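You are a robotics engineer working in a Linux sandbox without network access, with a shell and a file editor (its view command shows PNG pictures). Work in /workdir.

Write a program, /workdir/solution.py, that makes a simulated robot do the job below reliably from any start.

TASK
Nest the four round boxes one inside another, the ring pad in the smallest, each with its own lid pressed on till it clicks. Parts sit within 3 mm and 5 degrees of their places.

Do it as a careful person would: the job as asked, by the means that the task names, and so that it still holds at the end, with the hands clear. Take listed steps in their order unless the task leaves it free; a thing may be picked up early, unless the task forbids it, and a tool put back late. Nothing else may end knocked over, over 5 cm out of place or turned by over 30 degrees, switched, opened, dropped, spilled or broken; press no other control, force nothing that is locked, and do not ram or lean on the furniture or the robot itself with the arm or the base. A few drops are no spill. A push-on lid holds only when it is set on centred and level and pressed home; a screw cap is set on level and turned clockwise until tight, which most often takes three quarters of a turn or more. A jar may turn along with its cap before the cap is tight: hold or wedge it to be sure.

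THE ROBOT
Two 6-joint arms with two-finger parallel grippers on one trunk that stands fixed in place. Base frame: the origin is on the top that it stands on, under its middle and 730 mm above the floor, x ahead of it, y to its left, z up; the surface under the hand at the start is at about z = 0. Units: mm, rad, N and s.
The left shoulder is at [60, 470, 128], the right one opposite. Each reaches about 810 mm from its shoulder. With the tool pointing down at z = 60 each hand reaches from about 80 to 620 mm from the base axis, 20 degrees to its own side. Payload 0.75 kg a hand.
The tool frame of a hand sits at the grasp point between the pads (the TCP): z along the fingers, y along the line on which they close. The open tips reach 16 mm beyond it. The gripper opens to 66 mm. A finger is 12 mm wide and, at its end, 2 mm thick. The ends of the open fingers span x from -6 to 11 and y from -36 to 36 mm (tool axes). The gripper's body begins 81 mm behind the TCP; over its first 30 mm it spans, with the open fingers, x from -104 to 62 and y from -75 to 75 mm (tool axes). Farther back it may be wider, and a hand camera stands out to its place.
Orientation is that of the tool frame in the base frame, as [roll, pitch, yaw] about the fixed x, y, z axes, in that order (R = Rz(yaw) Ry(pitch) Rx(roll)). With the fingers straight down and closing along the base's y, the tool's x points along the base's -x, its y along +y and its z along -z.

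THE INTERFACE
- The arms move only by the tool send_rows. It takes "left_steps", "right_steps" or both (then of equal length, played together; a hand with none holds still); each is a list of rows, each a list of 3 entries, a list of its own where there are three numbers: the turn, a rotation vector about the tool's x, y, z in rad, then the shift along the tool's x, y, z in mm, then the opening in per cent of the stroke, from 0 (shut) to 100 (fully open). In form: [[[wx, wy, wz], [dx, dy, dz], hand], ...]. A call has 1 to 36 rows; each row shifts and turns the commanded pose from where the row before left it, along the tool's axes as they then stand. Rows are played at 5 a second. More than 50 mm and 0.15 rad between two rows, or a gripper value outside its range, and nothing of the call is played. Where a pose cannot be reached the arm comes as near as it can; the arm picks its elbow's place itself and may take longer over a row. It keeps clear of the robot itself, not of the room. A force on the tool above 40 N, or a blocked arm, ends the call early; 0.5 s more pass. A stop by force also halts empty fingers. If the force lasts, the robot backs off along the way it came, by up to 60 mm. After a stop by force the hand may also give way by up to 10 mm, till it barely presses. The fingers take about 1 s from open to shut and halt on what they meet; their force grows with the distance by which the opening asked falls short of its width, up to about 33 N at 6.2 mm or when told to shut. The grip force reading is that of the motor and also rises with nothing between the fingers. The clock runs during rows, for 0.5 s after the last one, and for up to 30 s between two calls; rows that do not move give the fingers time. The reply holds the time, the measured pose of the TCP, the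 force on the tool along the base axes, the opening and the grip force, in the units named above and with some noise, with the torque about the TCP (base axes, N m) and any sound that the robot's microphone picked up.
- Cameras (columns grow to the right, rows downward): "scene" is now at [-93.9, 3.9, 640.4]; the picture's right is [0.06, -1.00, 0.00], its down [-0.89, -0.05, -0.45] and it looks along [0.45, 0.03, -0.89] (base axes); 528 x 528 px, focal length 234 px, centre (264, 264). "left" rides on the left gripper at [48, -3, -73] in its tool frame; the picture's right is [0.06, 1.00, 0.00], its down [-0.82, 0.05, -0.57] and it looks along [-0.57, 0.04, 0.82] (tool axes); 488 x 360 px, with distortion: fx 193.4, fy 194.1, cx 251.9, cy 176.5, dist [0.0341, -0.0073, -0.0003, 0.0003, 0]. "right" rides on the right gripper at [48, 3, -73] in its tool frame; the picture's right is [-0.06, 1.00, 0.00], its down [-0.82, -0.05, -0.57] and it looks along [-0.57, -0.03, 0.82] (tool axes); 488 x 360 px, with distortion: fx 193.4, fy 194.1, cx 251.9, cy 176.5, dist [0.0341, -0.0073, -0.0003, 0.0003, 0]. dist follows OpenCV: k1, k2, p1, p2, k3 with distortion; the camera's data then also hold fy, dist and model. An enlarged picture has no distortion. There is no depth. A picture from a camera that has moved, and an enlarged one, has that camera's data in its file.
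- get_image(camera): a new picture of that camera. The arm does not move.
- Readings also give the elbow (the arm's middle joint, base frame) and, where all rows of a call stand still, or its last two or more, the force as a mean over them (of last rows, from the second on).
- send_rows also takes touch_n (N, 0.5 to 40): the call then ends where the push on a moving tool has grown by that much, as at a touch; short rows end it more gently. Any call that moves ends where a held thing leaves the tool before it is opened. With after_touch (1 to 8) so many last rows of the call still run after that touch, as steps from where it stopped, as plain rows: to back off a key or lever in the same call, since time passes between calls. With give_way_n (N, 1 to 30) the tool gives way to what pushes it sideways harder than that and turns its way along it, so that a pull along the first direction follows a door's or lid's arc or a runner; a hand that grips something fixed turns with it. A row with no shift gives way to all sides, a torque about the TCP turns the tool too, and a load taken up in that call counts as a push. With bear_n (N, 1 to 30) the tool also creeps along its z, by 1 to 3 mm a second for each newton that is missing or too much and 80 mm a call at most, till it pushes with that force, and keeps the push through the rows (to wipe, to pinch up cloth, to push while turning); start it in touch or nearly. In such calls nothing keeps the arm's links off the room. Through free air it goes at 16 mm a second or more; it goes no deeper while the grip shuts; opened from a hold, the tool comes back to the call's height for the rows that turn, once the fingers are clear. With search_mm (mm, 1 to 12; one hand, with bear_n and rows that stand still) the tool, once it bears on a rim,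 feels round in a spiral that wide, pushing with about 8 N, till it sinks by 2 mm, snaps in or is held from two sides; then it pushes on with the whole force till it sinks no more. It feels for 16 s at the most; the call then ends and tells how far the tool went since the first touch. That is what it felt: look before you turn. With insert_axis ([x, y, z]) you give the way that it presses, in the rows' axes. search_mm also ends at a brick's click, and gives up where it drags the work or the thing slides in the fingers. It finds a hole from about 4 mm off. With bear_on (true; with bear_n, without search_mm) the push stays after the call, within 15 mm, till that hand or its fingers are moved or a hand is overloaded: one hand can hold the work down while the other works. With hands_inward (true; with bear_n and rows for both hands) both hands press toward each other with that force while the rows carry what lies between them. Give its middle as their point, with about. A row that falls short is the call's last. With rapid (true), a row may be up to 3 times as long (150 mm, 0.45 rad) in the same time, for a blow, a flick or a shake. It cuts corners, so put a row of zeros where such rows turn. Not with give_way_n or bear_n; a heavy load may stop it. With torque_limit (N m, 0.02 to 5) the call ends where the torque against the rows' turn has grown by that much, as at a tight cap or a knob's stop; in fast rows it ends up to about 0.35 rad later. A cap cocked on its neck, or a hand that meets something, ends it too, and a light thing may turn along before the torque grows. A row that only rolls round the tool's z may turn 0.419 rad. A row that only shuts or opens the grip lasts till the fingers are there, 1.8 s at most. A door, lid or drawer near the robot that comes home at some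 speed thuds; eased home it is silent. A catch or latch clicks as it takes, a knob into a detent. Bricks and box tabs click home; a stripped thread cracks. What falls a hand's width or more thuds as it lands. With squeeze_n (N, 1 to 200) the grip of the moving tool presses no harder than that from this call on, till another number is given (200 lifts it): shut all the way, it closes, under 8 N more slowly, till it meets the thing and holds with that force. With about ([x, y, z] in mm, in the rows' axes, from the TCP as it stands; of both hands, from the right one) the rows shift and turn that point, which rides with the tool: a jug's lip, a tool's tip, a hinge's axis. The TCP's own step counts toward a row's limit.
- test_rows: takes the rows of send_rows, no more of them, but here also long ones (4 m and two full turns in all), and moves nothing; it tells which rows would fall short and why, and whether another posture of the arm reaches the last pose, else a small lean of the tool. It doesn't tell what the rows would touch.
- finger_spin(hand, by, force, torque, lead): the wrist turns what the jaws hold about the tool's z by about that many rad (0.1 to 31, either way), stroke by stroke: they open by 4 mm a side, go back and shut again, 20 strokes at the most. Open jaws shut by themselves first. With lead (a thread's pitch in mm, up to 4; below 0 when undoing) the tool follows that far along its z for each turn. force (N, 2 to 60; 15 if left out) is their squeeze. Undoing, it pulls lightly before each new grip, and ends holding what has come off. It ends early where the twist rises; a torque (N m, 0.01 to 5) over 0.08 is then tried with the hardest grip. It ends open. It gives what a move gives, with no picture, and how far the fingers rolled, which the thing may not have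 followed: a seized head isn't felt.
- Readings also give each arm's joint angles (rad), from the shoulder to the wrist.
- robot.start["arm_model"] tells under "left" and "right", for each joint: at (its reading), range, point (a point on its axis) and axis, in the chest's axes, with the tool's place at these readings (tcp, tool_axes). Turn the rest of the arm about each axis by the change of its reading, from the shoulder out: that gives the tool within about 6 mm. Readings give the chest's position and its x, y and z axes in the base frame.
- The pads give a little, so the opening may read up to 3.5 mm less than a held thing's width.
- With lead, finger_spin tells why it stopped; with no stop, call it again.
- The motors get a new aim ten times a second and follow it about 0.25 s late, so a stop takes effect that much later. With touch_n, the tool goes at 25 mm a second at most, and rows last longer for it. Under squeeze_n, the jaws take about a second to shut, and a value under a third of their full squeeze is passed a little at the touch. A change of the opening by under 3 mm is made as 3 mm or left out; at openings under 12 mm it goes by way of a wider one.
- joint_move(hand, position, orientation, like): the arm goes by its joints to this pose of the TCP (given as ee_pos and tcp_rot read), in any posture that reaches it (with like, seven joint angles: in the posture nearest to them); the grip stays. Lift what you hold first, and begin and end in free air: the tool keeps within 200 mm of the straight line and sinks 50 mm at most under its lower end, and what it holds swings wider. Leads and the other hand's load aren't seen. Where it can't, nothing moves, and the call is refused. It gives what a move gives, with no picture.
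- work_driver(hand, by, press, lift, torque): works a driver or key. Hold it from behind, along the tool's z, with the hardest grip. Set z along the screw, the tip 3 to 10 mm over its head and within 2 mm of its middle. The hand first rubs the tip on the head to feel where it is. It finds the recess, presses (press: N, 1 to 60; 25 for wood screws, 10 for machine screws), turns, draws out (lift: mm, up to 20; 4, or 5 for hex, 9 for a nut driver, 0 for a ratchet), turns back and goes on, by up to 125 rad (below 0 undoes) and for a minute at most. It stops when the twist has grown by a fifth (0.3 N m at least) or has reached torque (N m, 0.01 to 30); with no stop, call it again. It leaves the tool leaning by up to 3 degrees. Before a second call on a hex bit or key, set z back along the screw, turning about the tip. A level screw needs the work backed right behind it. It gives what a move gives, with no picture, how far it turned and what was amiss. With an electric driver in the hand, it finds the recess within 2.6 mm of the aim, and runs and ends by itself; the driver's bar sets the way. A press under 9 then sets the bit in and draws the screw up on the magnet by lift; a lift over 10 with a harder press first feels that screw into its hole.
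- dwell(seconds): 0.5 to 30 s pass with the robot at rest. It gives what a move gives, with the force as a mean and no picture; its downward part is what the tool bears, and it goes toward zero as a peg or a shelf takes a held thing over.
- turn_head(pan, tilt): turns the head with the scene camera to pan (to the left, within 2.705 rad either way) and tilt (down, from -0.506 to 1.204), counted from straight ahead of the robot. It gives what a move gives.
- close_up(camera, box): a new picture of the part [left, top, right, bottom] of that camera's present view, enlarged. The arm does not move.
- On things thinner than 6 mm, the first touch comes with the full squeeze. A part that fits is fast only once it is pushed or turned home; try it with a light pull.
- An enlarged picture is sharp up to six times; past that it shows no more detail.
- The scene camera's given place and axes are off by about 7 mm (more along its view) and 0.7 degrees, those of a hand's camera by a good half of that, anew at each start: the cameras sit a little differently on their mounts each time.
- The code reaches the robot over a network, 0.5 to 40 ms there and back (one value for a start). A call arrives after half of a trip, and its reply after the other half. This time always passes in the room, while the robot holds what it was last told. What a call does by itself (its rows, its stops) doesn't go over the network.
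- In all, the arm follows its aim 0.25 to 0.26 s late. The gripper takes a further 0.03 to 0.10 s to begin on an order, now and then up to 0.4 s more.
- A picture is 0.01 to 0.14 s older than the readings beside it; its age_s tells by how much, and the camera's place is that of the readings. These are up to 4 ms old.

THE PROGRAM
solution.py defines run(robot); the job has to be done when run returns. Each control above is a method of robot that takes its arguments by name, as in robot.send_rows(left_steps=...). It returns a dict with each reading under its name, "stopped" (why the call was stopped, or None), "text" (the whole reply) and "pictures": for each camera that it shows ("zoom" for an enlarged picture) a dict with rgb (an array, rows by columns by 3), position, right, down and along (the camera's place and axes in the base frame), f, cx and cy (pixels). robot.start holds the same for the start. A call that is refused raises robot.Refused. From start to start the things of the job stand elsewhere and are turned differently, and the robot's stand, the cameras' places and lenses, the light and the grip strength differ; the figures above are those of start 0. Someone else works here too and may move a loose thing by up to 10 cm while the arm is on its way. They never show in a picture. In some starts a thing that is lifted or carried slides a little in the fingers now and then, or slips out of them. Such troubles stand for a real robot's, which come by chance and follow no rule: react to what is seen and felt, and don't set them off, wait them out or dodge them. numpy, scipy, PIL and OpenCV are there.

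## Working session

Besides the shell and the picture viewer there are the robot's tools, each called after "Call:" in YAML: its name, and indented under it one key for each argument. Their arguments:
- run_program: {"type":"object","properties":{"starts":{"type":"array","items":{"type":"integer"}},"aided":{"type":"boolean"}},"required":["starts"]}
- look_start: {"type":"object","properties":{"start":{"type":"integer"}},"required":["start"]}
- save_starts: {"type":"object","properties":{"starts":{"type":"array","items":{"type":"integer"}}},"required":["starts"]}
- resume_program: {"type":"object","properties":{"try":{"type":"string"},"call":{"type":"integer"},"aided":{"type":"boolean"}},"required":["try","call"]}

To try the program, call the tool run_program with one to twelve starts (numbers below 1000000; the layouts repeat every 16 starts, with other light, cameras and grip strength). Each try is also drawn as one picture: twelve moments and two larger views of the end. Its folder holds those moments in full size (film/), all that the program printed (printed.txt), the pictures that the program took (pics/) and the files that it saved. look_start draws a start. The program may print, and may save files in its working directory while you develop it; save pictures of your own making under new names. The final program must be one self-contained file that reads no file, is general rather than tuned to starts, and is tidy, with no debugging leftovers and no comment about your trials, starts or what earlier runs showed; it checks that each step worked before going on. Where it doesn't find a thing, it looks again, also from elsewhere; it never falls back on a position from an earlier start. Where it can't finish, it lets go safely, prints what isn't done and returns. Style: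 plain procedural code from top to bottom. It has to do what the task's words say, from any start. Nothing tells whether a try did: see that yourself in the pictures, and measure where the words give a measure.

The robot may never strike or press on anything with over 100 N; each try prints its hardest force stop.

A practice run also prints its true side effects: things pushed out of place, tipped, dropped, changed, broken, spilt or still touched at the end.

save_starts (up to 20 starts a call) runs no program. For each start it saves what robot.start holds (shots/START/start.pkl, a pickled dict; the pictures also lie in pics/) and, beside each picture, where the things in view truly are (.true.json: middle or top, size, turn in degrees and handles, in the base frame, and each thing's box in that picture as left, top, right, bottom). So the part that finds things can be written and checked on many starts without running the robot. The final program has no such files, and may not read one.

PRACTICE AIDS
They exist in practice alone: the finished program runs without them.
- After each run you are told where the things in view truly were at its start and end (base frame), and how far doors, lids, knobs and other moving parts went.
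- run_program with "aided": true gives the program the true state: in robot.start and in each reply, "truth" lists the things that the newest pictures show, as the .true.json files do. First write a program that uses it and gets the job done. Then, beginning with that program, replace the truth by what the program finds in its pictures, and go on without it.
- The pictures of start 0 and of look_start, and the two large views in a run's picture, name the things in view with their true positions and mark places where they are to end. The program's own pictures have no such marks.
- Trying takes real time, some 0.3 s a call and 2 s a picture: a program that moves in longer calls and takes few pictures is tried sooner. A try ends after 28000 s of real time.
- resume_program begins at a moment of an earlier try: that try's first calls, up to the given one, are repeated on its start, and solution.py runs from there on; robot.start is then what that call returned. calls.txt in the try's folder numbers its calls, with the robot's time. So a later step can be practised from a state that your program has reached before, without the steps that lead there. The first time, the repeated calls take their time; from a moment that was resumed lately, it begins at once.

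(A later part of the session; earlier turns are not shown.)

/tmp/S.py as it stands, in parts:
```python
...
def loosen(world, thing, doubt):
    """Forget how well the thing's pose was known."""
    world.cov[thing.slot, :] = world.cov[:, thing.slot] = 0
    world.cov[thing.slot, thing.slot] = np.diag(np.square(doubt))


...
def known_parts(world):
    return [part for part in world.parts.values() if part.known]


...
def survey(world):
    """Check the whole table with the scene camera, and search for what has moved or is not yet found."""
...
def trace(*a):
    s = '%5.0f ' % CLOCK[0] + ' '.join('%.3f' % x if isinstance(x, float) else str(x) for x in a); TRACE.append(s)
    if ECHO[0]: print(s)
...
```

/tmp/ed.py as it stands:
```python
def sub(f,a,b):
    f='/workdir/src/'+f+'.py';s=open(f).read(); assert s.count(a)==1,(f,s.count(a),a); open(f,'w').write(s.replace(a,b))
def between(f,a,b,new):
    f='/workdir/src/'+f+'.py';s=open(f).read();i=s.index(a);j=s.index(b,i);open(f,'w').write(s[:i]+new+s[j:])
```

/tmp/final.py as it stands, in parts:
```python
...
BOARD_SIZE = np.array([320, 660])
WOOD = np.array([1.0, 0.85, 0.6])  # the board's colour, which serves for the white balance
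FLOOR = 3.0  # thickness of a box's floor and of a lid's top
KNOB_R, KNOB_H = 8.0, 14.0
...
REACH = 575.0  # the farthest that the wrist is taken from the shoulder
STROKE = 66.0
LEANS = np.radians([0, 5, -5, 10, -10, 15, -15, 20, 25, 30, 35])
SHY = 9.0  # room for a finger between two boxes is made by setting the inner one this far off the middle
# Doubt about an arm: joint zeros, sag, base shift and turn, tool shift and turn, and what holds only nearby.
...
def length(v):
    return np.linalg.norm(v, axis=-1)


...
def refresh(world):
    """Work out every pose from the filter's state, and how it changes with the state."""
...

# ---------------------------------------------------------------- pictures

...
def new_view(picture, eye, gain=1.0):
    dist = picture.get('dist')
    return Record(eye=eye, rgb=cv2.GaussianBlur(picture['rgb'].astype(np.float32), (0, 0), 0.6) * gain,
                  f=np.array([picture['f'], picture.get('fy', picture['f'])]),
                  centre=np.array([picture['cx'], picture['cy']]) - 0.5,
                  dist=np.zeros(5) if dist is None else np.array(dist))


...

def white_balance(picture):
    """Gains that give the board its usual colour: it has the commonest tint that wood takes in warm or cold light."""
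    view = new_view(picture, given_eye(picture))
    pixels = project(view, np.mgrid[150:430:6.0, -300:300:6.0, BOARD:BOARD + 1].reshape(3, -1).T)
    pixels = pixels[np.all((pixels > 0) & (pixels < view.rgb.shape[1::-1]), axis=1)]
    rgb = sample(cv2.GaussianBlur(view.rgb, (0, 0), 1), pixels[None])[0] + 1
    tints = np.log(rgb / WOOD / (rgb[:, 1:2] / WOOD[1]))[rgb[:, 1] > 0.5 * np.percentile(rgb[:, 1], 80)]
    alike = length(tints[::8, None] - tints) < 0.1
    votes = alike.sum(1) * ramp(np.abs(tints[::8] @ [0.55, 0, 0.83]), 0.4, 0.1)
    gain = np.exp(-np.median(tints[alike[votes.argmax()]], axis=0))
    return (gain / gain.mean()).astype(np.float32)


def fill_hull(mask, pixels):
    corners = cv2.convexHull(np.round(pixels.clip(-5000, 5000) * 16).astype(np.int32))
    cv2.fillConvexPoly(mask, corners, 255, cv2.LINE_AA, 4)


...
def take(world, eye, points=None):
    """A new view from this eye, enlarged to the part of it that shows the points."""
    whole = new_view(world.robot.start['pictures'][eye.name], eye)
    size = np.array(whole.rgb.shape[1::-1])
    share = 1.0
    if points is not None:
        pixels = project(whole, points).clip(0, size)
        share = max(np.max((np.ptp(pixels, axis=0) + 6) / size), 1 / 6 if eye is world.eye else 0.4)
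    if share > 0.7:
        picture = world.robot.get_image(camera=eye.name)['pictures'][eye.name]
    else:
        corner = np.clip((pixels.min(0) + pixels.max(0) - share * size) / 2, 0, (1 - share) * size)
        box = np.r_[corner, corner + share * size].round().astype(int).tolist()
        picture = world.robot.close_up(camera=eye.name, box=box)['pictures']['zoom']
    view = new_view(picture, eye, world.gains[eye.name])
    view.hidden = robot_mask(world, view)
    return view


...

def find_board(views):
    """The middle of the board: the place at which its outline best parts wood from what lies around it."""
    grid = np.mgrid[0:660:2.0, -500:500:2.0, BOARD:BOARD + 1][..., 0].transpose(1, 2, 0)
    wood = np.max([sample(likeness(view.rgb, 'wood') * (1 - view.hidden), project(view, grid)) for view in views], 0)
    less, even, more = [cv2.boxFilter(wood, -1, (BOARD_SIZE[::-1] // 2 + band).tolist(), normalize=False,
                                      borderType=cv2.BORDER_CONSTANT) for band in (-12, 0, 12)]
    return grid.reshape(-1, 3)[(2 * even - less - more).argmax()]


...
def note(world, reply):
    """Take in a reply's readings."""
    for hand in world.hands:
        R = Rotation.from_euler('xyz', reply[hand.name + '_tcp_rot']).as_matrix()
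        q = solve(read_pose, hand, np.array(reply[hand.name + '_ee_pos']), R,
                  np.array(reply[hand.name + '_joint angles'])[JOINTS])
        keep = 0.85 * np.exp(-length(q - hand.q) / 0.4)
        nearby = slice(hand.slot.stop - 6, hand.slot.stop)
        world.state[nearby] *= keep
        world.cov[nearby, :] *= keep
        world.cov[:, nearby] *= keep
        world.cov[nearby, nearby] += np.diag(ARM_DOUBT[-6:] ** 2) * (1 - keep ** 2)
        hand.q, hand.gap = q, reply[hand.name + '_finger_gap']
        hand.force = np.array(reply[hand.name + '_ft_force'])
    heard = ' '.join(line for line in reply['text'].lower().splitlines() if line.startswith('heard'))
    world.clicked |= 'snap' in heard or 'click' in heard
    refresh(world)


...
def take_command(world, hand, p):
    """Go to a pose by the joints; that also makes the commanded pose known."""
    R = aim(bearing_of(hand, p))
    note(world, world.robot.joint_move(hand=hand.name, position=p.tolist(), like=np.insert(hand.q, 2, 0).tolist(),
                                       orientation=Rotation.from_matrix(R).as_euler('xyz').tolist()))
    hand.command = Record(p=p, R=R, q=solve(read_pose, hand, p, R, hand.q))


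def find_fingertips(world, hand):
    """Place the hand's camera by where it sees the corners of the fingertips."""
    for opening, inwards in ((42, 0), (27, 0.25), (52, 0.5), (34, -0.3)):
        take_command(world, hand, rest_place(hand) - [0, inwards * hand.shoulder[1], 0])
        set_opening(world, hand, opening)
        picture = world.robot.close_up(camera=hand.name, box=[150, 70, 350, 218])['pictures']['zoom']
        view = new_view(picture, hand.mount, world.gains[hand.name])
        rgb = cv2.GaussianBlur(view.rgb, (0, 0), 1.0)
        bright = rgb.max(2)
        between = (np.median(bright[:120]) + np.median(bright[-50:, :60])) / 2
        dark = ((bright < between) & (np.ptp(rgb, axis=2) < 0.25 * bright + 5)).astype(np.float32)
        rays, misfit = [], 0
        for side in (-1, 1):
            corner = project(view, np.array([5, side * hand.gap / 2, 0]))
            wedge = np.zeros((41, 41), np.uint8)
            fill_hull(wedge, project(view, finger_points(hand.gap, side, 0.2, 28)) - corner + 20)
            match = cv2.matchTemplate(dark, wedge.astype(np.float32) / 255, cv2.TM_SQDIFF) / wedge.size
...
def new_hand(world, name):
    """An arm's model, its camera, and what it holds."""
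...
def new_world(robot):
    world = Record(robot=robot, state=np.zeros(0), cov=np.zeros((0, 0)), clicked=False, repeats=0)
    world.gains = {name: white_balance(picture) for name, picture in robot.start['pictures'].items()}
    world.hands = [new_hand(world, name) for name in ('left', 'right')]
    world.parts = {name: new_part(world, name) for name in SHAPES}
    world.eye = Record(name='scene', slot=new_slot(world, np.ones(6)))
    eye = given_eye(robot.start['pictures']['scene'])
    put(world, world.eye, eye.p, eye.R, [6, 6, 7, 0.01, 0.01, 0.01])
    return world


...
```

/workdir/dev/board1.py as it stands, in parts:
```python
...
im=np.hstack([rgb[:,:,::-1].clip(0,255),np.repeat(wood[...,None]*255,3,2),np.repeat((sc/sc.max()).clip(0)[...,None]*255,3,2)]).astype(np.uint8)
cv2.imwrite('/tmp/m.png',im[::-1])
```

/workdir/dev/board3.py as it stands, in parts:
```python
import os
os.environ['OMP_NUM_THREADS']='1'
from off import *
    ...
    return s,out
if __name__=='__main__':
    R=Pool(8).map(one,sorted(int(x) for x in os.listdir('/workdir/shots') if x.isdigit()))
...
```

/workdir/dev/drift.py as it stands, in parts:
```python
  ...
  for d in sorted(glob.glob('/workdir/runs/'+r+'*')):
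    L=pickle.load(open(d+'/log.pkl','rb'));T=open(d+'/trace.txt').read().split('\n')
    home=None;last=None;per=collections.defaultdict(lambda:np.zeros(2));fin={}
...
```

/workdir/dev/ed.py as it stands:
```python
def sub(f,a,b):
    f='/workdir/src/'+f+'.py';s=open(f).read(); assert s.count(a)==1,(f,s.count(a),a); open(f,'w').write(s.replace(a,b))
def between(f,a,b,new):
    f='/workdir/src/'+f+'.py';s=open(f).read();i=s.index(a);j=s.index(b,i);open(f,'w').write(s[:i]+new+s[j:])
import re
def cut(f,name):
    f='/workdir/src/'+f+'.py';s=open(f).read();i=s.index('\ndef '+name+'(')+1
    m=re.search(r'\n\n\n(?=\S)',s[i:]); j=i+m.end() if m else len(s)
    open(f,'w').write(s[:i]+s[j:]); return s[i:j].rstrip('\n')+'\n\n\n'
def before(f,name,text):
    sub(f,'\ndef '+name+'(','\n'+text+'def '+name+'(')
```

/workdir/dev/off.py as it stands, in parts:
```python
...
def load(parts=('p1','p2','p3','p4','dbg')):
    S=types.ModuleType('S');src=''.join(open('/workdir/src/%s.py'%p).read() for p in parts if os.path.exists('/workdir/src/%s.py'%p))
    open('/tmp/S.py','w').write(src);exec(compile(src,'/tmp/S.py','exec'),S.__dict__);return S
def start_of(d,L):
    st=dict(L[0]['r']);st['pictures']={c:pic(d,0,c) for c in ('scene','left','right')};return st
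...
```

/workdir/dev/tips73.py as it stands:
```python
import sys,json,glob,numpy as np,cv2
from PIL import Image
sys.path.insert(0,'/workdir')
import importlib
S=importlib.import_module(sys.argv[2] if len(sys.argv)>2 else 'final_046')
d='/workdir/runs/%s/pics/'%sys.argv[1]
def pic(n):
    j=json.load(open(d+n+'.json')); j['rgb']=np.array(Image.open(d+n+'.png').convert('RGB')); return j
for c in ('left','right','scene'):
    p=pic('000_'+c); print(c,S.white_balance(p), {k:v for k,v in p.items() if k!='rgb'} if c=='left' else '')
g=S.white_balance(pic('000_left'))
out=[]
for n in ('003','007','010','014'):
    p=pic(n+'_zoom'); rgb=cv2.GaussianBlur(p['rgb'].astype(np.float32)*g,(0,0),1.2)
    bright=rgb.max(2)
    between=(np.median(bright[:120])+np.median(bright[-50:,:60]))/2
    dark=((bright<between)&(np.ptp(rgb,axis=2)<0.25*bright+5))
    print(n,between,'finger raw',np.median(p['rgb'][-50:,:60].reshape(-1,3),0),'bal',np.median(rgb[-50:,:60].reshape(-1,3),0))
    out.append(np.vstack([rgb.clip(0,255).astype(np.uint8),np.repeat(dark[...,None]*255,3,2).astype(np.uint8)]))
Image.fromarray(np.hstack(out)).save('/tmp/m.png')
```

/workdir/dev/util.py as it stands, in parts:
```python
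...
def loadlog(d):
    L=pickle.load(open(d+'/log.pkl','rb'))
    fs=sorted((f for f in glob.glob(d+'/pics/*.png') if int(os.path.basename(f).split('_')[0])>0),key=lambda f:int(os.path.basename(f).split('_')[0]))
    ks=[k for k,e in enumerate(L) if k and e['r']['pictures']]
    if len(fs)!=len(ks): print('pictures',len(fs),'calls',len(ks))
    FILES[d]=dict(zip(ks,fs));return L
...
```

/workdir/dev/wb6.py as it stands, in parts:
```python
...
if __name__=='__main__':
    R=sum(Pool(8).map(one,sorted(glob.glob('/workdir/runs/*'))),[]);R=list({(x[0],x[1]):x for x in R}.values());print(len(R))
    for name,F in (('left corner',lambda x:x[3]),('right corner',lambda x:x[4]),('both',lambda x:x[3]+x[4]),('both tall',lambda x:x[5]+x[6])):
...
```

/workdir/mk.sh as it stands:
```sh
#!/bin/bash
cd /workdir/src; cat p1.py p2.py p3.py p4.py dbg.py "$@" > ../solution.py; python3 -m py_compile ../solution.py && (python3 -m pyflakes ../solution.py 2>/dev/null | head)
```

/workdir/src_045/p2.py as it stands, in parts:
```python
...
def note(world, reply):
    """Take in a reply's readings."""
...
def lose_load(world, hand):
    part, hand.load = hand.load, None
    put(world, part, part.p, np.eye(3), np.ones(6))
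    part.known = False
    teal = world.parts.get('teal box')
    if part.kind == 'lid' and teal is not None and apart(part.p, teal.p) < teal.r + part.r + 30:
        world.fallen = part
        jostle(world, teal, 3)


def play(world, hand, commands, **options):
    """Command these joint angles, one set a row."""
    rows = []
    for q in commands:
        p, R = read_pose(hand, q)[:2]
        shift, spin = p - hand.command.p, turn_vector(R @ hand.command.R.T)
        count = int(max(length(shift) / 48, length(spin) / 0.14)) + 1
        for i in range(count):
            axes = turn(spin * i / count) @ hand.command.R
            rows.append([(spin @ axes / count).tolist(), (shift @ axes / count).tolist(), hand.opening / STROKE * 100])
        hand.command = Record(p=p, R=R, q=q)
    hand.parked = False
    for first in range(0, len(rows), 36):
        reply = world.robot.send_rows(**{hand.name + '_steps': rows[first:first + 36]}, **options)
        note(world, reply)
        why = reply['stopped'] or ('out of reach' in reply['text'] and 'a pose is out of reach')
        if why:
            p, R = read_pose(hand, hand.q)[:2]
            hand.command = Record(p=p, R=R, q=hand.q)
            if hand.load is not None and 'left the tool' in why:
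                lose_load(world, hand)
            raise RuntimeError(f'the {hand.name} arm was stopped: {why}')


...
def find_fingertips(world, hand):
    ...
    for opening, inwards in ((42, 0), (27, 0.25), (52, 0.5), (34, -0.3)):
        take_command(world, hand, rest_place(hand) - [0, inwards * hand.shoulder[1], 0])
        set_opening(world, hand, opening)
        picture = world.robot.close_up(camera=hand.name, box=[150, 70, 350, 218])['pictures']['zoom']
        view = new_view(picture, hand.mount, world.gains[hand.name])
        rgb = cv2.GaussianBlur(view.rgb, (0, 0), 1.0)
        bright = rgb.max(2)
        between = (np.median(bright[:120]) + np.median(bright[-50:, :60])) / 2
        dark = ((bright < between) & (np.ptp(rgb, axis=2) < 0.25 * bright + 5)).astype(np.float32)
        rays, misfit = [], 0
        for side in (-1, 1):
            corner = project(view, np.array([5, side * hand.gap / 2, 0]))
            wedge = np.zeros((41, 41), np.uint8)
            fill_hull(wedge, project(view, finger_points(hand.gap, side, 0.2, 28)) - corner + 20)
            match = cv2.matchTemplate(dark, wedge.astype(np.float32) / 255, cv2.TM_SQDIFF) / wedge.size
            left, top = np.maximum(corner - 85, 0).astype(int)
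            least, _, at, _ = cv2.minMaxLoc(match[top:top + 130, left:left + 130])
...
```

```bash
cd /workdir/dev && python3 - <<'EOF'
from ed import *
sub('p1',"WOOD = np.array([1.0, 0.85, 0.6])  # the board's colour, which serves for the white balance\n","WOOD = np.array([1.0, 0.85, 0.6])  # the board's colour\n")
sub('p1',"STROKE = 66.0\n","STROKE = 66.0\nFINGER = np.array([1.04, 1.0, 0.88])  # the fingers' colour\n")
sub('p1','def white_balance(picture):','def board_balance(picture):')
before('p1','fill_hull','''def finger_balance(rgb):
    """Gains that give the fingers in the lower corners their usual colour. Dark things exaggerate a colour cast."""
    gain = (FINGER / np.median([rgb[-90:, :50] + 0.1, rgb[-90:, -50:] + 0.1], axis=(0, 1, 2))) ** 0.72
    return (gain / gain.mean()).astype(np.float32)


''')
sub('p2','''    """Place the hand's camera by where it sees the corners of the fingertips."""''','''    """Set the white balance of the hand's camera, and place it by where it sees the corners of the fingertips."""''')
sub('p2','''        view = new_view(picture, hand.mount, world.gains[hand.name])
        rgb = cv2.GaussianBlur(view.rgb, (0, 0), 1.0)
''','''        view = new_view(picture, hand.mount)
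        world.gains[hand.name] = finger_balance(view.rgb)
        rgb = cv2.GaussianBlur(view.rgb * world.gains[hand.name], (0, 0), 1.0)
''')
sub('p4',"{name: white_balance(picture) for name, picture in robot.start['pictures'].items()}","{'scene': board_balance(robot.start['pictures']['scene'])}")
between('p1','def find_board(views):','    grid = np.mgrid[0:660','''def find_board(views):
    """The middle of the board: the place within reach where its outline holds wood and best parts it from the rest."""
''')
sub('p1',"    return grid.reshape(-1, 3)[(2 * even - less - more).argmax()]","    return grid.reshape(-1, 3)[((2.1 * even - less - more) * (length(grid) < 450)).argmax()]")
EOF
cat > tips4.py <<'EOF'
"""tips4.py : fingertip finding on all logged first pictures, also with made-up exposure and casts"""
import os
os.environ['OMP_NUM_THREADS']='1'
from off import *
from multiprocessing import Pool
S=load();cv2.setNumThreads(1)
def P(d,n):
    j=json.load(open(d+'/pics/'+n+'.json')); j['rgb']=cv2.imread(d+'/pics/'+n+'.png')[:,:,::-1].copy(); return j
class Stop(Exception): pass
def one(d):
    out=[]
    if not os.path.exists(d+'/log.pkl'): return out
    L=loadlog(d)
    if len(L)<8 or L[1]['call']!='joint_move' or L[3]['call']!='close_up' or L[6]['call']!='close_up' or L[4]['kw'].get('hand')!='right': return out
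    st=start_of(d,L)
    for i,k in ((0,3),(1,6)):
        p=pic(d,k,'zoom');res=[]
        for gain in (1,1.7,.55,[1.25,1,.8],[.8,1,1.2]):
            w=S.new_world(types.SimpleNamespace(start=st));h=w.hands[i];S.refresh(w);n=[0]
            def cu(**kw):
                n[0]+=1
                if n[0]>1: raise Stop
                return {'pictures':{'zoom':dict(p,rgb=(p['rgb']*np.array(gain,float)).clip(0,255).astype(np.uint8))}}
            w.robot.close_up=cu;S.take_command=S.set_opening=lambda *a,**k:None;h.gap=L[k-1]['r'][h.name+'_finger_gap']
            try: S.find_fingertips(w,h);res.append(h.mount.p)
            except Stop: res.append(np.full(3,np.nan))
        old=[l for l in open(d+'/trace.txt') if 'tips '+h.name in l][0]
        m=S.new_hand(w,h.name).mount.p+np.array(old[old.index('[')+1:old.index(']')].split(),float)
        out.append((os.path.basename(d),h.name,np.array(res)-m,np.log(w.gains[h.name])))
    return out
if __name__=='__main__':
    ds={d.split('start')[1]:d for d in sorted(glob.glob('/workdir/runs/*')) if int(d.split('/')[-1][:3])>=22}
    R=sum(Pool(8).map(one,list(ds.values())),[]);print(len(R));E=np.array([r[2] for r in R])
    for i,n in enumerate(('as is','bright','dark','warm','cold')):
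        e=np.linalg.norm(E[:,i],axis=1);print(n,'rejected at first try',np.isnan(e).sum(),'shift from before pct',np.nanpercentile(e,[50,95,100]).round(2))
EOF
python3 tips4.py; sed -i 's/S.white_balance(pic(.000_left.))/S.finger_balance(cv2.GaussianBlur(pic("003_zoom")["rgb"].astype(np.float32),(0,0),.6));print(g)/; /^for c in/,+1d' tips73.py; cd .. && python3 dev/final.py /workdir/final_try.py && python3 dev/tips73.py 048_start73004 final_try
```

```text
224
as is rejected at first try 7 shift from before pct [0.01 0.11 0.56]
bright rejected at first try 4 shift from before pct [0.01 0.43 1.55]
dark rejected at first try 9 shift from before pct [0.01 0.11 0.56]
warm rejected at first try 19 shift from before pct [0.01 0.47 2.06]
cold rejected at first try 10 shift from before pct [0.01 0.14 0.54]
unused: []
long: []
lines 1566
[1.0147653 1.0208802 0.9643545]
003 119.50595 finger raw [52. 50. 48.] bal [53.30683  50.775078 46.558224]
007 129.75766 finger raw [59. 53. 48.] bal [59.623856 54.068275 45.94197 ]
010 153.17218 finger raw [49. 47. 46.] bal [48.71013  46.832123 43.748825]
014 123.25332 finger raw [59. 53. 49.] bal [59.795425 53.957035 46.61856 ]
```

```bash
cd /workdir/dev && cat > tips5.py <<'EOF'
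from tips4 import *
ds={d.split('start')[1]:d for d in sorted(glob.glob('/workdir/runs/*')) if int(d.split('/')[-1][:3])>=22}
R=sum(Pool(8).map(one,list(ds.values())),[]);ims=[]
for r in R:
    if np.isnan(r[2][0,0]):
        d='/workdir/runs/'+r[0];print(r[0],r[1],[l.strip() for l in open(d+'/trace.txt') if 'tips '+r[1] in l])
        rgb=cv2.GaussianBlur(pic(d,3 if r[1]=='left' else 6,'zoom')['rgb'].astype(np.float32),(0,0),1.2);rgb*=S.finger_balance(rgb);b=rgb.max(2)
        between=(np.median(b[:120])+np.median(b[-50:,:60]))/2;dark=(b<between)&(np.ptp(rgb,axis=2)<.25*b+5)
        ims.append(cv2.resize(np.vstack([rgb[:,:,::-1].clip(0,255)*1.0,np.repeat(dark[...,None]*255.,3,2)]).astype(np.uint8),None,fx=.5,fy=.5))
cv2.imwrite('/tmp/m.png',np.hstack(ims))
EOF
python3 tips5.py
```

```text
023_start31019 right ['6 tips right 0.092 -0.004 [-0.29  4.33 -0.32]', '9 tips right 0.012 0.011 [-0.52  4.34 -0.29]']Traceback (most recent call last):
  File "/workdir/dev/tips5.py", line 7, in <module>
    rgb=cv2.GaussianBlur(pic(d,3 if r[1]=='left' else 6,'zoom')['rgb'].astype(np.float32),(0,0),1.2);rgb*=S.finger_balance(rgb);b=rgb.max(2)
                         ~~~^^^^^^^^^^^^^^^^^^^^^^^^^^^^^^^^^^^
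  File "/workdir/dev/util.py", line 13, in pic
    f=FILES[d][k] if k else '%s/pics/000_%s.png'%(d,cam)
      ~~~~~^^^
KeyError: '/workdir/runs/023_start31019'
```

View /tmp/m.png

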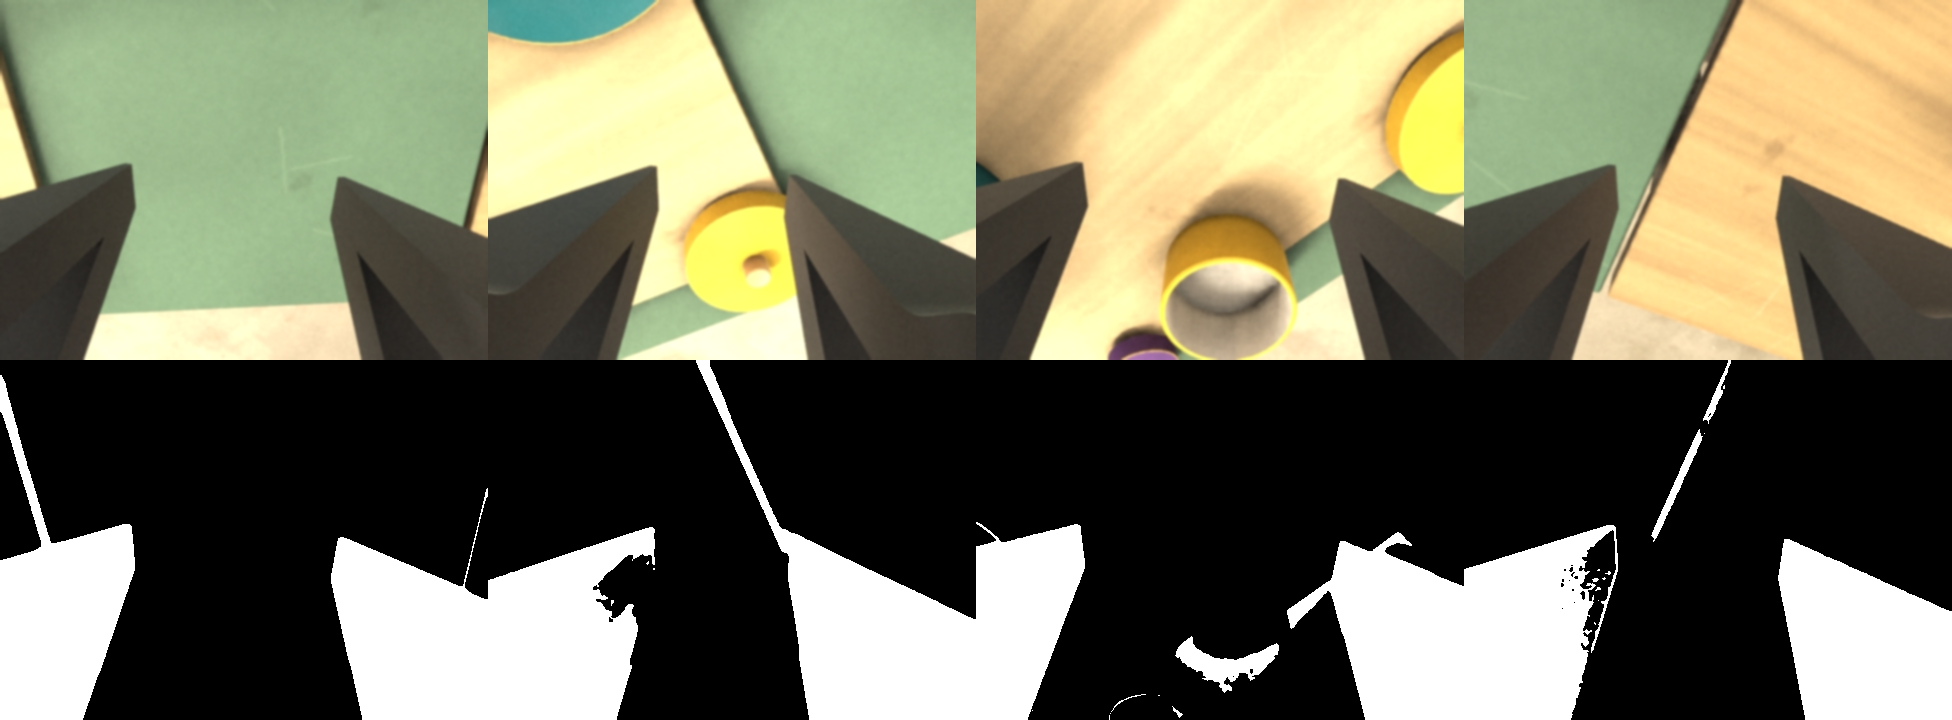

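```bash
cd /workdir/dev && sed -i "s|d='/workdir/runs/'+r\[0\];|d='/workdir/runs/'+r[0];loadlog(d);|" tips5.py && python3 tips5.py
```

```text
023_start31019 right ['6 tips right 0.092 -0.004 [-0.29  4.33 -0.32]', '9 tips right 0.012 0.011 [-0.52  4.34 -0.29]']
023_start31023 right ['7 tips right 0.104 -0.006 [-2.56 -3.55  3.12]', '9 tips right 0.008 0.001 [-2.53 -3.34  3.24]']
028_start141 right ['7 tips right 0.102 0.058 [ 3.31  1.1  -1.4 ]', '9 tips right 0.006 0.006 [3.27 0.86 0.92]']
029_start155 right ['7 tips right 0.101 0.011 [-6.3  -3.96 -0.37]', '9 tips right 0.010 0.026 [-6.96 -3.84  2.02]']
036_start107 right ['7 tips right 0.097 -0.001 [-5.33 -0.85  3.28]', '10 tips right 0.009 0.009 [-5.71 -0.77  4.45]']
045_start60027 right ['7 tips right 0.081 0.002 [-0.92 -2.97  0.25]', '9 tips right 0.011 0.011 [-1.29 -2.86  1.25]']
047_start40027 right ['7 tips right 0.107 0.006 [-2.17 -2.32  0.46]', '9 tips right 0.008 0.017 [-2.66 -2.23  1.83]']
```

View /tmp/m.png

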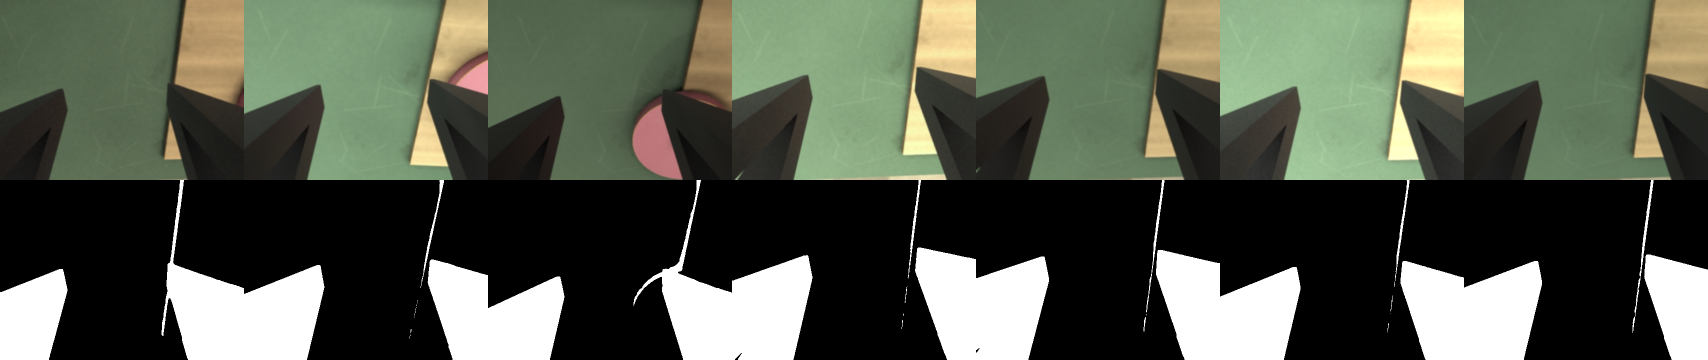

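```bash
cd /workdir/dev && cp ../src/p2.py /tmp/p2.keep && for v in "s/0.25 \* bright + 5/0.35 * bright + 5/" "s/view.rgb \* world.gains\[hand.name\]/view.rgb * world.gains[hand.name] ** 1.4 \/ FINGER/" ; do cp /tmp/p2.keep ../src/p2.py; sed -i "$v" ../src/p2.py; echo "$v"; python3 tips4.py; done; cp /tmp/p2.keep ../src/p2.py
```

```text
s/0.25 \* bright + 5/0.35 * bright + 5/
224
as is rejected at first try 10 shift from before pct [0.01 0.11 0.56]
bright rejected at first try 8 shift from before pct [0.01 0.13 0.56]
dark rejected at first try 9 shift from before pct [0.01 0.43 2.11]
warm rejected at first try 8 shift from before pct [0.01 0.42 1.55]
cold rejected at first try 10 shift from before pct [0.01 0.43 1.59]
s/view.rgb \* world.gains\[hand.name\]/view.rgb * world.gains[hand.name] ** 1.4 \/ FINGER/
224
as is rejected at first try 10 shift from before pct [0.01 0.27 0.85]
bright rejected at first try 7 shift from before pct [0.01 0.23 0.52]
dark rejected at first try 10 shift from before pct [0.01 0.43 1.59]
warm rejected at first try 10 shift from before pct [0.01 0.27 0.85]
cold rejected at first try 10 shift from before pct [0.01 0.27 0.85]
```

```bash
cd /workdir/dev && sed -i "s/0.25 \* bright + 5/0.3 * bright + 5/" ../src/p2.py && cat > prior1.py <<'EOF'
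"""prior1.py : the first survey of logged runs with different doubts about the scene camera"""
import os
os.environ['OMP_NUM_THREADS']='1'
from off import *
from multiprocessing import Pool
S=load();cv2.setNumThreads(1)
def one(d):
    if not os.path.exists(d+'/log.pkl'): return []
    L=loadlog(d)
    if len(L)<12 or 'truth' not in L[0]['r']: return []
    ks=[k for k,l in enumerate(L[:20]) if l['call']=='close_up' and l['kw']['camera']=='scene'][:2]
    if len(ks)<2 or L[ks[0]-2]['call']!='send_rows': return []
    st=start_of(d,L);T={t['name'].replace(' round','').replace('ring','grey'):t for t in L[0]['r']['truth']};out=[]
    for doubt in ([6,6,7],[8,6,12]):
        it=iter(ks);w=S.new_world(types.SimpleNamespace(start=st,close_up=lambda **kw:{'pictures':{'zoom':pic(d,next(it),'zoom')}}))
        S.note(w,L[ks[0]-2]['r']);S.loosen(w,w.eye,doubt+[.01]*3);p0=w.eye.p.copy();S.survey(w)
        P=[p for p in S.known_parts(w) if p.name in T]
        a=np.array([p.p[:2] for p in P])@[1,1j];b=np.array([T[p.name]['centre'][:2] for p in P])@[1,1j]
        a-=a.mean();b-=b.mean();k=(b.conj()@a)/(b.conj()@b)
        out.append((len(P),100*(abs(k)-1),np.median(np.abs(a-k*b)),sum(abs(p.p[2]-9)<.3 for p in P),(w.eye.p-p0)@w.eye.R[:,2],*(w.board[:2]-w.parts['teal box'].p[:2])))
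    return [(os.path.basename(d),np.array(out))]
if __name__=='__main__':
    ds={d.split('start')[1]:d for d in sorted(glob.glob('/workdir/runs/*')) if int(d.split('/')[-1][:3])>=25 and os.path.exists(d+'/log.pkl')}
    R=sum(Pool(8).map(one,list(ds.values())),[]);A=np.array([r[1] for r in R]);print(len(R))
    for i in (0,1): print('found',A[:,i,0].mean().round(2),'scale % std/max',A[:,i,1].std().round(2),np.abs(A[:,i,1]).max().round(2),'resid',A[:,i,2].mean().round(2),'pinned',A[:,i,3].mean().round(2),'along',A[:,i,4].std().round(1),np.abs(A[:,i,4]).max().round(1),'board off',np.abs(A[:,i,5:]).max(0).round(1))
    for j in np.argsort(-np.abs(A[:,0,1]))[:4]: print(R[j][0],A[j].round(1).tolist())
EOF
python3 prior1.py
```

```text
83
found 8.99 scale % std/max 0.21 0.41 resid 0.92 pinned 7.87 along 6.4 21.3 board off [2.9 3.4]
found 8.99 scale % std/max 0.2 0.41 resid 0.93 pinned 7.87 along 6.6 22.0 board off [3.  3.4]
027_start130 [[9.0, -0.4, 1.3, 9.0, 1.6, -1.9, 0.8], [9.0, -0.4, 1.3, 9.0, 1.6, -1.8, 0.9]]
034_start178 [[9.0, -0.4, 1.3, 8.0, -6.0, -1.5, 1.4], [9.0, -0.4, 1.3, 8.0, -6.2, -1.4, 1.4]]
033_start162 [[9.0, -0.4, 1.4, 9.0, -10.5, -1.9, 0.6], [9.0, -0.4, 1.4, 8.0, -10.8, -1.7, 0.9]]
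032_start40002 [[9.0, -0.4, 1.5, 8.0, -4.1, -2.3, 0.7], [9.0, -0.4, 1.4, 8.0, -4.1, -2.3, 0.7]]
```

```bash
cd /workdir && ./mk.sh && python3 -c "import solution"
```

```text
(no output)
```

Call:
run_program:
  starts: [73004,70005,61095,61062,61138,61159,61041,61035,61111,61173,40006,61176]
  aided: true

```text
start 73004: the program ran to its end; ended at 499 s after 331 calls; force stops 0; side effects: none; picture: runs/060_start73004/film.png
truly, at the start (base frame, mm): pink round box middle [171.0, -289.0, 45.0], turned -91.0 degrees; yellow round box middle [438.0, 137.0, 34.0], turned -176.0 degrees; purple round box middle [155.0, -62.0, 22.0], turned -47.0 degrees; ring pad middle [170.0, 110.0, 20.0], turned -90.0 degrees; teal round lid middle [220.0, 304.0, 28.0], turned 39.0 degrees; pink round lid middle [430.0, -297.0, 24.0], turned 83.0 degrees; yellow round lid middle [450.0, 303.0, 23.0], turned 23.0 degrees; purple round lid middle [460.0, 38.0, 22.0], turned -144.0 degrees; teal round box middle [295.0, 5.0, 57.0], turned -90.0 degrees; round box board middle [295.0, 5.0, 5.0], turned 90.0 degrees
truly, at the end (base frame, mm): teal round lid middle [295.0, 6.0, 103.0], turned 21.0 degrees

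start 70005: the program ran to its end; ended at 506 s after 335 calls; force stops 0; side effects: none; picture: runs/060_start70005/film.png
truly, at the start (base frame, mm): pink round box middle [170.0, -280.0, 45.0], turned -28.0 degrees; yellow round box middle [390.0, 170.0, 34.0], turned -90.0 degrees; purple round box middle [190.0, -120.0, 22.0], turned -90.0 degrees; ring pad middle [147.0, -23.0, 20.0], turned 41.0 degrees; teal round lid middle [219.0, 325.0, 28.0], turned 31.0 degrees; pink round lid middle [392.0, -256.0, 26.0], turned -48.0 degrees; yellow round lid middle [426.0, 288.0, 25.0], turned 28.0 degrees; purple round lid middle [405.0, -105.0, 23.0], turned -90.0 degrees; teal round box middle [295.0, 5.0, 57.0], turned -90.0 degrees; round box board middle [295.0, 5.0, 5.0], turned 90.0 degrees
truly, at the end (base frame, mm): teal round lid middle [295.0, 5.0, 103.0], turned 10.0 degrees

start 61095: the program ran to its end; ended at 586 s after 375 calls; force stops 0; side effects: none; picture: runs/060_start61095/film.png
truly, at the start (base frame, mm): pink round box middle [246.0, -269.0, 45.0], turned -157.0 degrees; yellow round box middle [479.0, 212.0, 34.0], turned -131.0 degrees; purple round box middle [206.0, 89.0, 22.0], turned 124.0 degrees; ring pad middle [230.0, -9.0, 20.0], turned 103.0 degrees; teal round lid middle [280.0, 344.0, 28.0], turned -42.0 degrees; pink round lid middle [432.0, -281.0, 25.0], turned 139.0 degrees; yellow round lid middle [486.0, 356.0, 23.0], turned -148.0 degrees; teal round box middle [345.0, 55.0, 57.0], turned -90.0 degrees; round box board middle [345.0, 55.0, 5.0], turned 90.0 degrees
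truly, at the end (base frame, mm): teal round lid middle [344.0, 54.0, 103.0], turned -68.0 degrees; teal round box middle [344.0, 54.0, 57.0], turned -90.0 degrees; round box board middle [345.0, 55.0, 5.0], turned 90.0 degrees

start 61062: the program ran to its end; ended at 473 s after 310 calls; force stops 0; side effects: none; picture: runs/060_start61062/film.png
truly, at the start (base frame, mm): pink round box middle [184.0, -282.0, 45.0], turned 88.0 degrees; yellow round box middle [450.0, 141.0, 34.0], turned 77.0 degrees; purple round box middle [159.0, -158.0, 22.0], turned 40.0 degrees; ring pad middle [175.0, 23.0, 20.0], turned 5.0 degrees; teal round lid middle [223.0, 302.0, 28.0], turned -56.0 degrees; pink round lid middle [353.0, -273.0, 26.0], turned 5.0 degrees; yellow round lid middle [441.0, 296.0, 25.0], turned 149.0 degrees; purple round lid middle [435.0, -95.0, 23.0], turned 74.0 degrees; teal round box middle [295.0, 5.0, 57.0], turned -90.0 degrees; round box board middle [295.0, 5.0, 5.0], turned 90.0 degrees
truly, at the end (base frame, mm): teal round lid middle [295.0, 6.0, 103.0], turned -73.0 degrees

start 61138: the program ran to its end; ended at 592 s after 377 calls; force stops 0; side effects: none; picture: runs/060_start61138/film.png
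truly, at the start (base frame, mm): pink round box middle [249.0, -391.0, 43.0], turned 157.0 degrees; yellow round box middle [486.0, 102.0, 34.0], turned 10.0 degrees; purple round box middle [204.0, -128.0, 22.0], turned 159.0 degrees; ring pad middle [237.0, 45.0, 20.0], turned 89.0 degrees; teal round lid middle [289.0, 256.0, 28.0], turned -72.0 degrees; pink round lid middle [484.0, -298.0, 26.0], turned -35.0 degrees; yellow round lid middle [480.0, 264.0, 23.0], turned -47.0 degrees; purple round lid middle [306.0, -182.0, 23.0], turned -19.0 degrees; teal round box middle [345.0, -45.0, 57.0], turned -90.0 degrees; round box board middle [345.0, -45.0, 5.0], turned 90.0 degrees
truly, at the end (base frame, mm): teal round lid middle [345.0, -44.0, 103.0], turned -89.0 degrees; teal round box middle [345.0, -44.0, 57.0], turned -88.0 degrees; round box board middle [345.0, -45.0, 5.0], turned 90.0 degrees

start 61159: the program ran to its end; ended at 582 s after 360 calls; force stops 0; side effects: none; picture: runs/060_start61159/film.png
truly, at the start (base frame, mm): pink round box middle [246.0, -269.0, 45.0], turned -157.0 degrees; yellow round box middle [479.0, 212.0, 34.0], turned -131.0 degrees; purple round box middle [206.0, 89.0, 22.0], turned 124.0 degrees; ring pad middle [230.0, -9.0, 20.0], turned 103.0 degrees; teal round lid middle [280.0, 344.0, 28.0], turned -42.0 degrees; pink round lid middle [432.0, -281.0, 25.0], turned 139.0 degrees; yellow round lid middle [486.0, 356.0, 23.0], turned -148.0 degrees; purple round lid middle [480.0, 79.0, 23.0], turned 104.0 degrees; teal round box middle [345.0, 55.0, 57.0], turned -90.0 degrees; round box board middle [345.0, 55.0, 5.0], turned 90.0 degrees
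truly, at the end (base frame, mm): teal round lid middle [345.0, 54.0, 103.0], turned -68.0 degrees; teal round box middle [345.0, 54.0, 57.0], turned -91.0 degrees; round box board middle [345.0, 55.0, 5.0], turned 90.0 degrees

start 61041: the program ran to its end; ended at 480 s after 319 calls; force stops 0; side effects: none; picture: runs/060_start61041/film.png
truly, at the start (base frame, mm): pink round box middle [147.0, -266.0, 45.0], turned -121.0 degrees; yellow round box middle [440.0, 147.0, 34.0], turned 15.0 degrees; purple round box middle [143.0, -8.0, 22.0], turned -97.0 degrees; ring pad middle [169.0, 77.0, 20.0], turned 113.0 degrees; teal round lid middle [223.0, 299.0, 28.0], turned 69.0 degrees; pink round lid middle [393.0, -229.0, 26.0], turned 81.0 degrees; yellow round lid middle [412.0, 284.0, 25.0], turned 29.0 degrees; purple round lid middle [446.0, -8.0, 23.0], turned 94.0 degrees; teal round box middle [295.0, 5.0, 57.0], turned -90.0 degrees; round box board middle [295.0, 5.0, 5.0], turned 90.0 degrees
truly, at the end (base frame, mm): teal round lid middle [294.0, 6.0, 103.0], turned 52.0 degrees

start 61035: the program ran to its end; ended at 567 s after 352 calls; force stops 0; side effects: none; picture: runs/060_start61035/film.png
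truly, at the start (base frame, mm): pink round box middle [213.0, -243.0, 45.0], turned -172.0 degrees; yellow round box middle [471.0, 153.0, 34.0], turned -4.0 degrees; purple round box middle [201.0, -62.0, 22.0], turned -113.0 degrees; ring pad middle [205.0, 10.0, 20.0], turned 138.0 degrees; teal round lid middle [268.0, 142.0, 28.0], turned -173.0 degrees; pink round lid middle [415.0, -232.0, 26.0], turned 21.0 degrees; yellow round lid middle [432.0, 289.0, 24.0], turned 4.0 degrees; purple round lid middle [497.0, -91.0, 23.0], turned 58.0 degrees; teal round box middle [345.0, -45.0, 57.0], turned -90.0 degrees; round box board middle [345.0, -45.0, 5.0], turned 90.0 degrees
truly, at the end (base frame, mm): teal round lid middle [345.0, -45.0, 103.0], turned -176.0 degrees; teal round box middle [345.0, -45.0, 57.0], turned -90.0 degrees; round box board middle [345.0, -45.0, 5.0], turned 90.0 degrees

start 61111: the program ran to its end; ended at 571 s after 363 calls; force stops 0; side effects: none; picture: runs/060_start61111/film.png
truly, at the start (base frame, mm): pink round box middle [246.0, -269.0, 45.0], turned -157.0 degrees; yellow round box middle [479.0, 212.0, 34.0], turned -130.0 degrees; purple round box middle [206.0, 89.0, 22.0], turned 124.0 degrees; ring pad middle [230.0, -9.0, 20.0], turned 103.0 degrees; teal round lid middle [280.0, 344.0, 28.0], turned -42.0 degrees; pink round lid middle [432.0, -281.0, 25.0], turned 139.0 degrees; yellow round lid middle [486.0, 356.0, 23.0], turned -148.0 degrees; purple round lid middle [480.0, 79.0, 23.0], turned 104.0 degrees; teal round box middle [345.0, 55.0, 57.0], turned -90.0 degrees; round box board middle [345.0, 55.0, 5.0], turned 90.0 degrees
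truly, at the end (base frame, mm): teal round lid middle [344.0, 55.0, 103.0], turned -68.0 degrees; teal round box middle [344.0, 55.0, 57.0], turned -91.0 degrees; round box board middle [345.0, 55.0, 5.0], turned 90.0 degrees

start 61173: the program ran to its end; ended at 541 s after 359 calls; force stops 0; side effects: none; picture: runs/060_start61173/film.png
truly, at the start (base frame, mm): pink round box middle [170.0, -280.0, 45.0], turned -28.0 degrees; yellow round box middle [390.0, 170.0, 34.0], turned -90.0 degrees; purple round box middle [190.0, -120.0, 22.0], turned -90.0 degrees; ring pad middle [147.0, -23.0, 20.0], turned 41.0 degrees; teal round lid middle [219.0, 325.0, 28.0], turned 31.0 degrees; pink round lid middle [392.0, -256.0, 26.0], turned -48.0 degrees; yellow round lid middle [426.0, 288.0, 25.0], turned 28.0 degrees; purple round lid middle [405.0, -105.0, 23.0], turned -90.0 degrees; teal round box middle [295.0, 5.0, 57.0], turned -90.0 degrees; round box board middle [295.0, 5.0, 5.0], turned 90.0 degrees
truly, at the end (base frame, mm): teal round lid middle [295.0, 5.0, 103.0], turned 10.0 degrees
Setback: the yellow box is not where it should be

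start 40006: the program ran to its end; ended at 532 s after 352 calls; force stops 0; side effects: none; picture: runs/060_start40006/film.png
truly, at the start (base frame, mm): pink round box middle [184.0, -282.0, 45.0], turned 88.0 degrees; yellow round box middle [450.0, 141.0, 34.0], turned 77.0 degrees; purple round box middle [159.0, -158.0, 22.0], turned 40.0 degrees; ring pad middle [175.0, 23.0, 20.0], turned 5.0 degrees; teal round lid middle [223.0, 302.0, 28.0], turned -56.0 degrees; pink round lid middle [353.0, -273.0, 26.0], turned 5.0 degrees; yellow round lid middle [441.0, 296.0, 25.0], turned 149.0 degrees; purple round lid middle [435.0, -95.0, 23.0], turned 74.0 degrees; teal round box middle [295.0, 5.0, 57.0], turned -90.0 degrees; round box board middle [295.0, 5.0, 5.0], turned 90.0 degrees
truly, at the end (base frame, mm): teal round lid middle [295.0, 5.0, 103.0], turned -73.0 degrees
Setback: the purple lid is not where it should be
Setback: the purple lid is not where it should be

start 61176: the program ran to its end; ended at 547 s after 345 calls; force stops 0; side effects: none; picture: runs/060_start61176/film.png
truly, at the start (base frame, mm): pink round box middle [172.0, -287.0, 44.0], turned 177.0 degrees; yellow round box middle [460.0, 138.0, 34.0], turned -161.0 degrees; purple round box middle [219.0, -97.0, 22.0], turned -28.0 degrees; ring pad middle [230.0, -13.0, 20.0], turned -103.0 degrees; teal round lid middle [278.0, 210.0, 28.0], turned 81.0 degrees; pink round lid middle [334.0, -379.0, 26.0], turned -13.0 degrees; yellow round lid middle [467.0, 262.0, 25.0], turned -69.0 degrees; purple round lid middle [503.0, -159.0, 23.0], turned 27.0 degrees; teal round box middle [345.0, -45.0, 57.0], turned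 -90.0 degrees; round box board middle [345.0, -45.0, 5.0], turned 90.0 degrees
truly, at the end (base frame, mm): teal round lid middle [346.0, -46.0, 103.0], turned 77.0 degrees; teal round box middle [346.0, -46.0, 57.0], turned -90.0 degrees; round box board middle [345.0, -45.0, 5.0], turned 90.0 degrees
Setback: the teal lid is not where it should be
```

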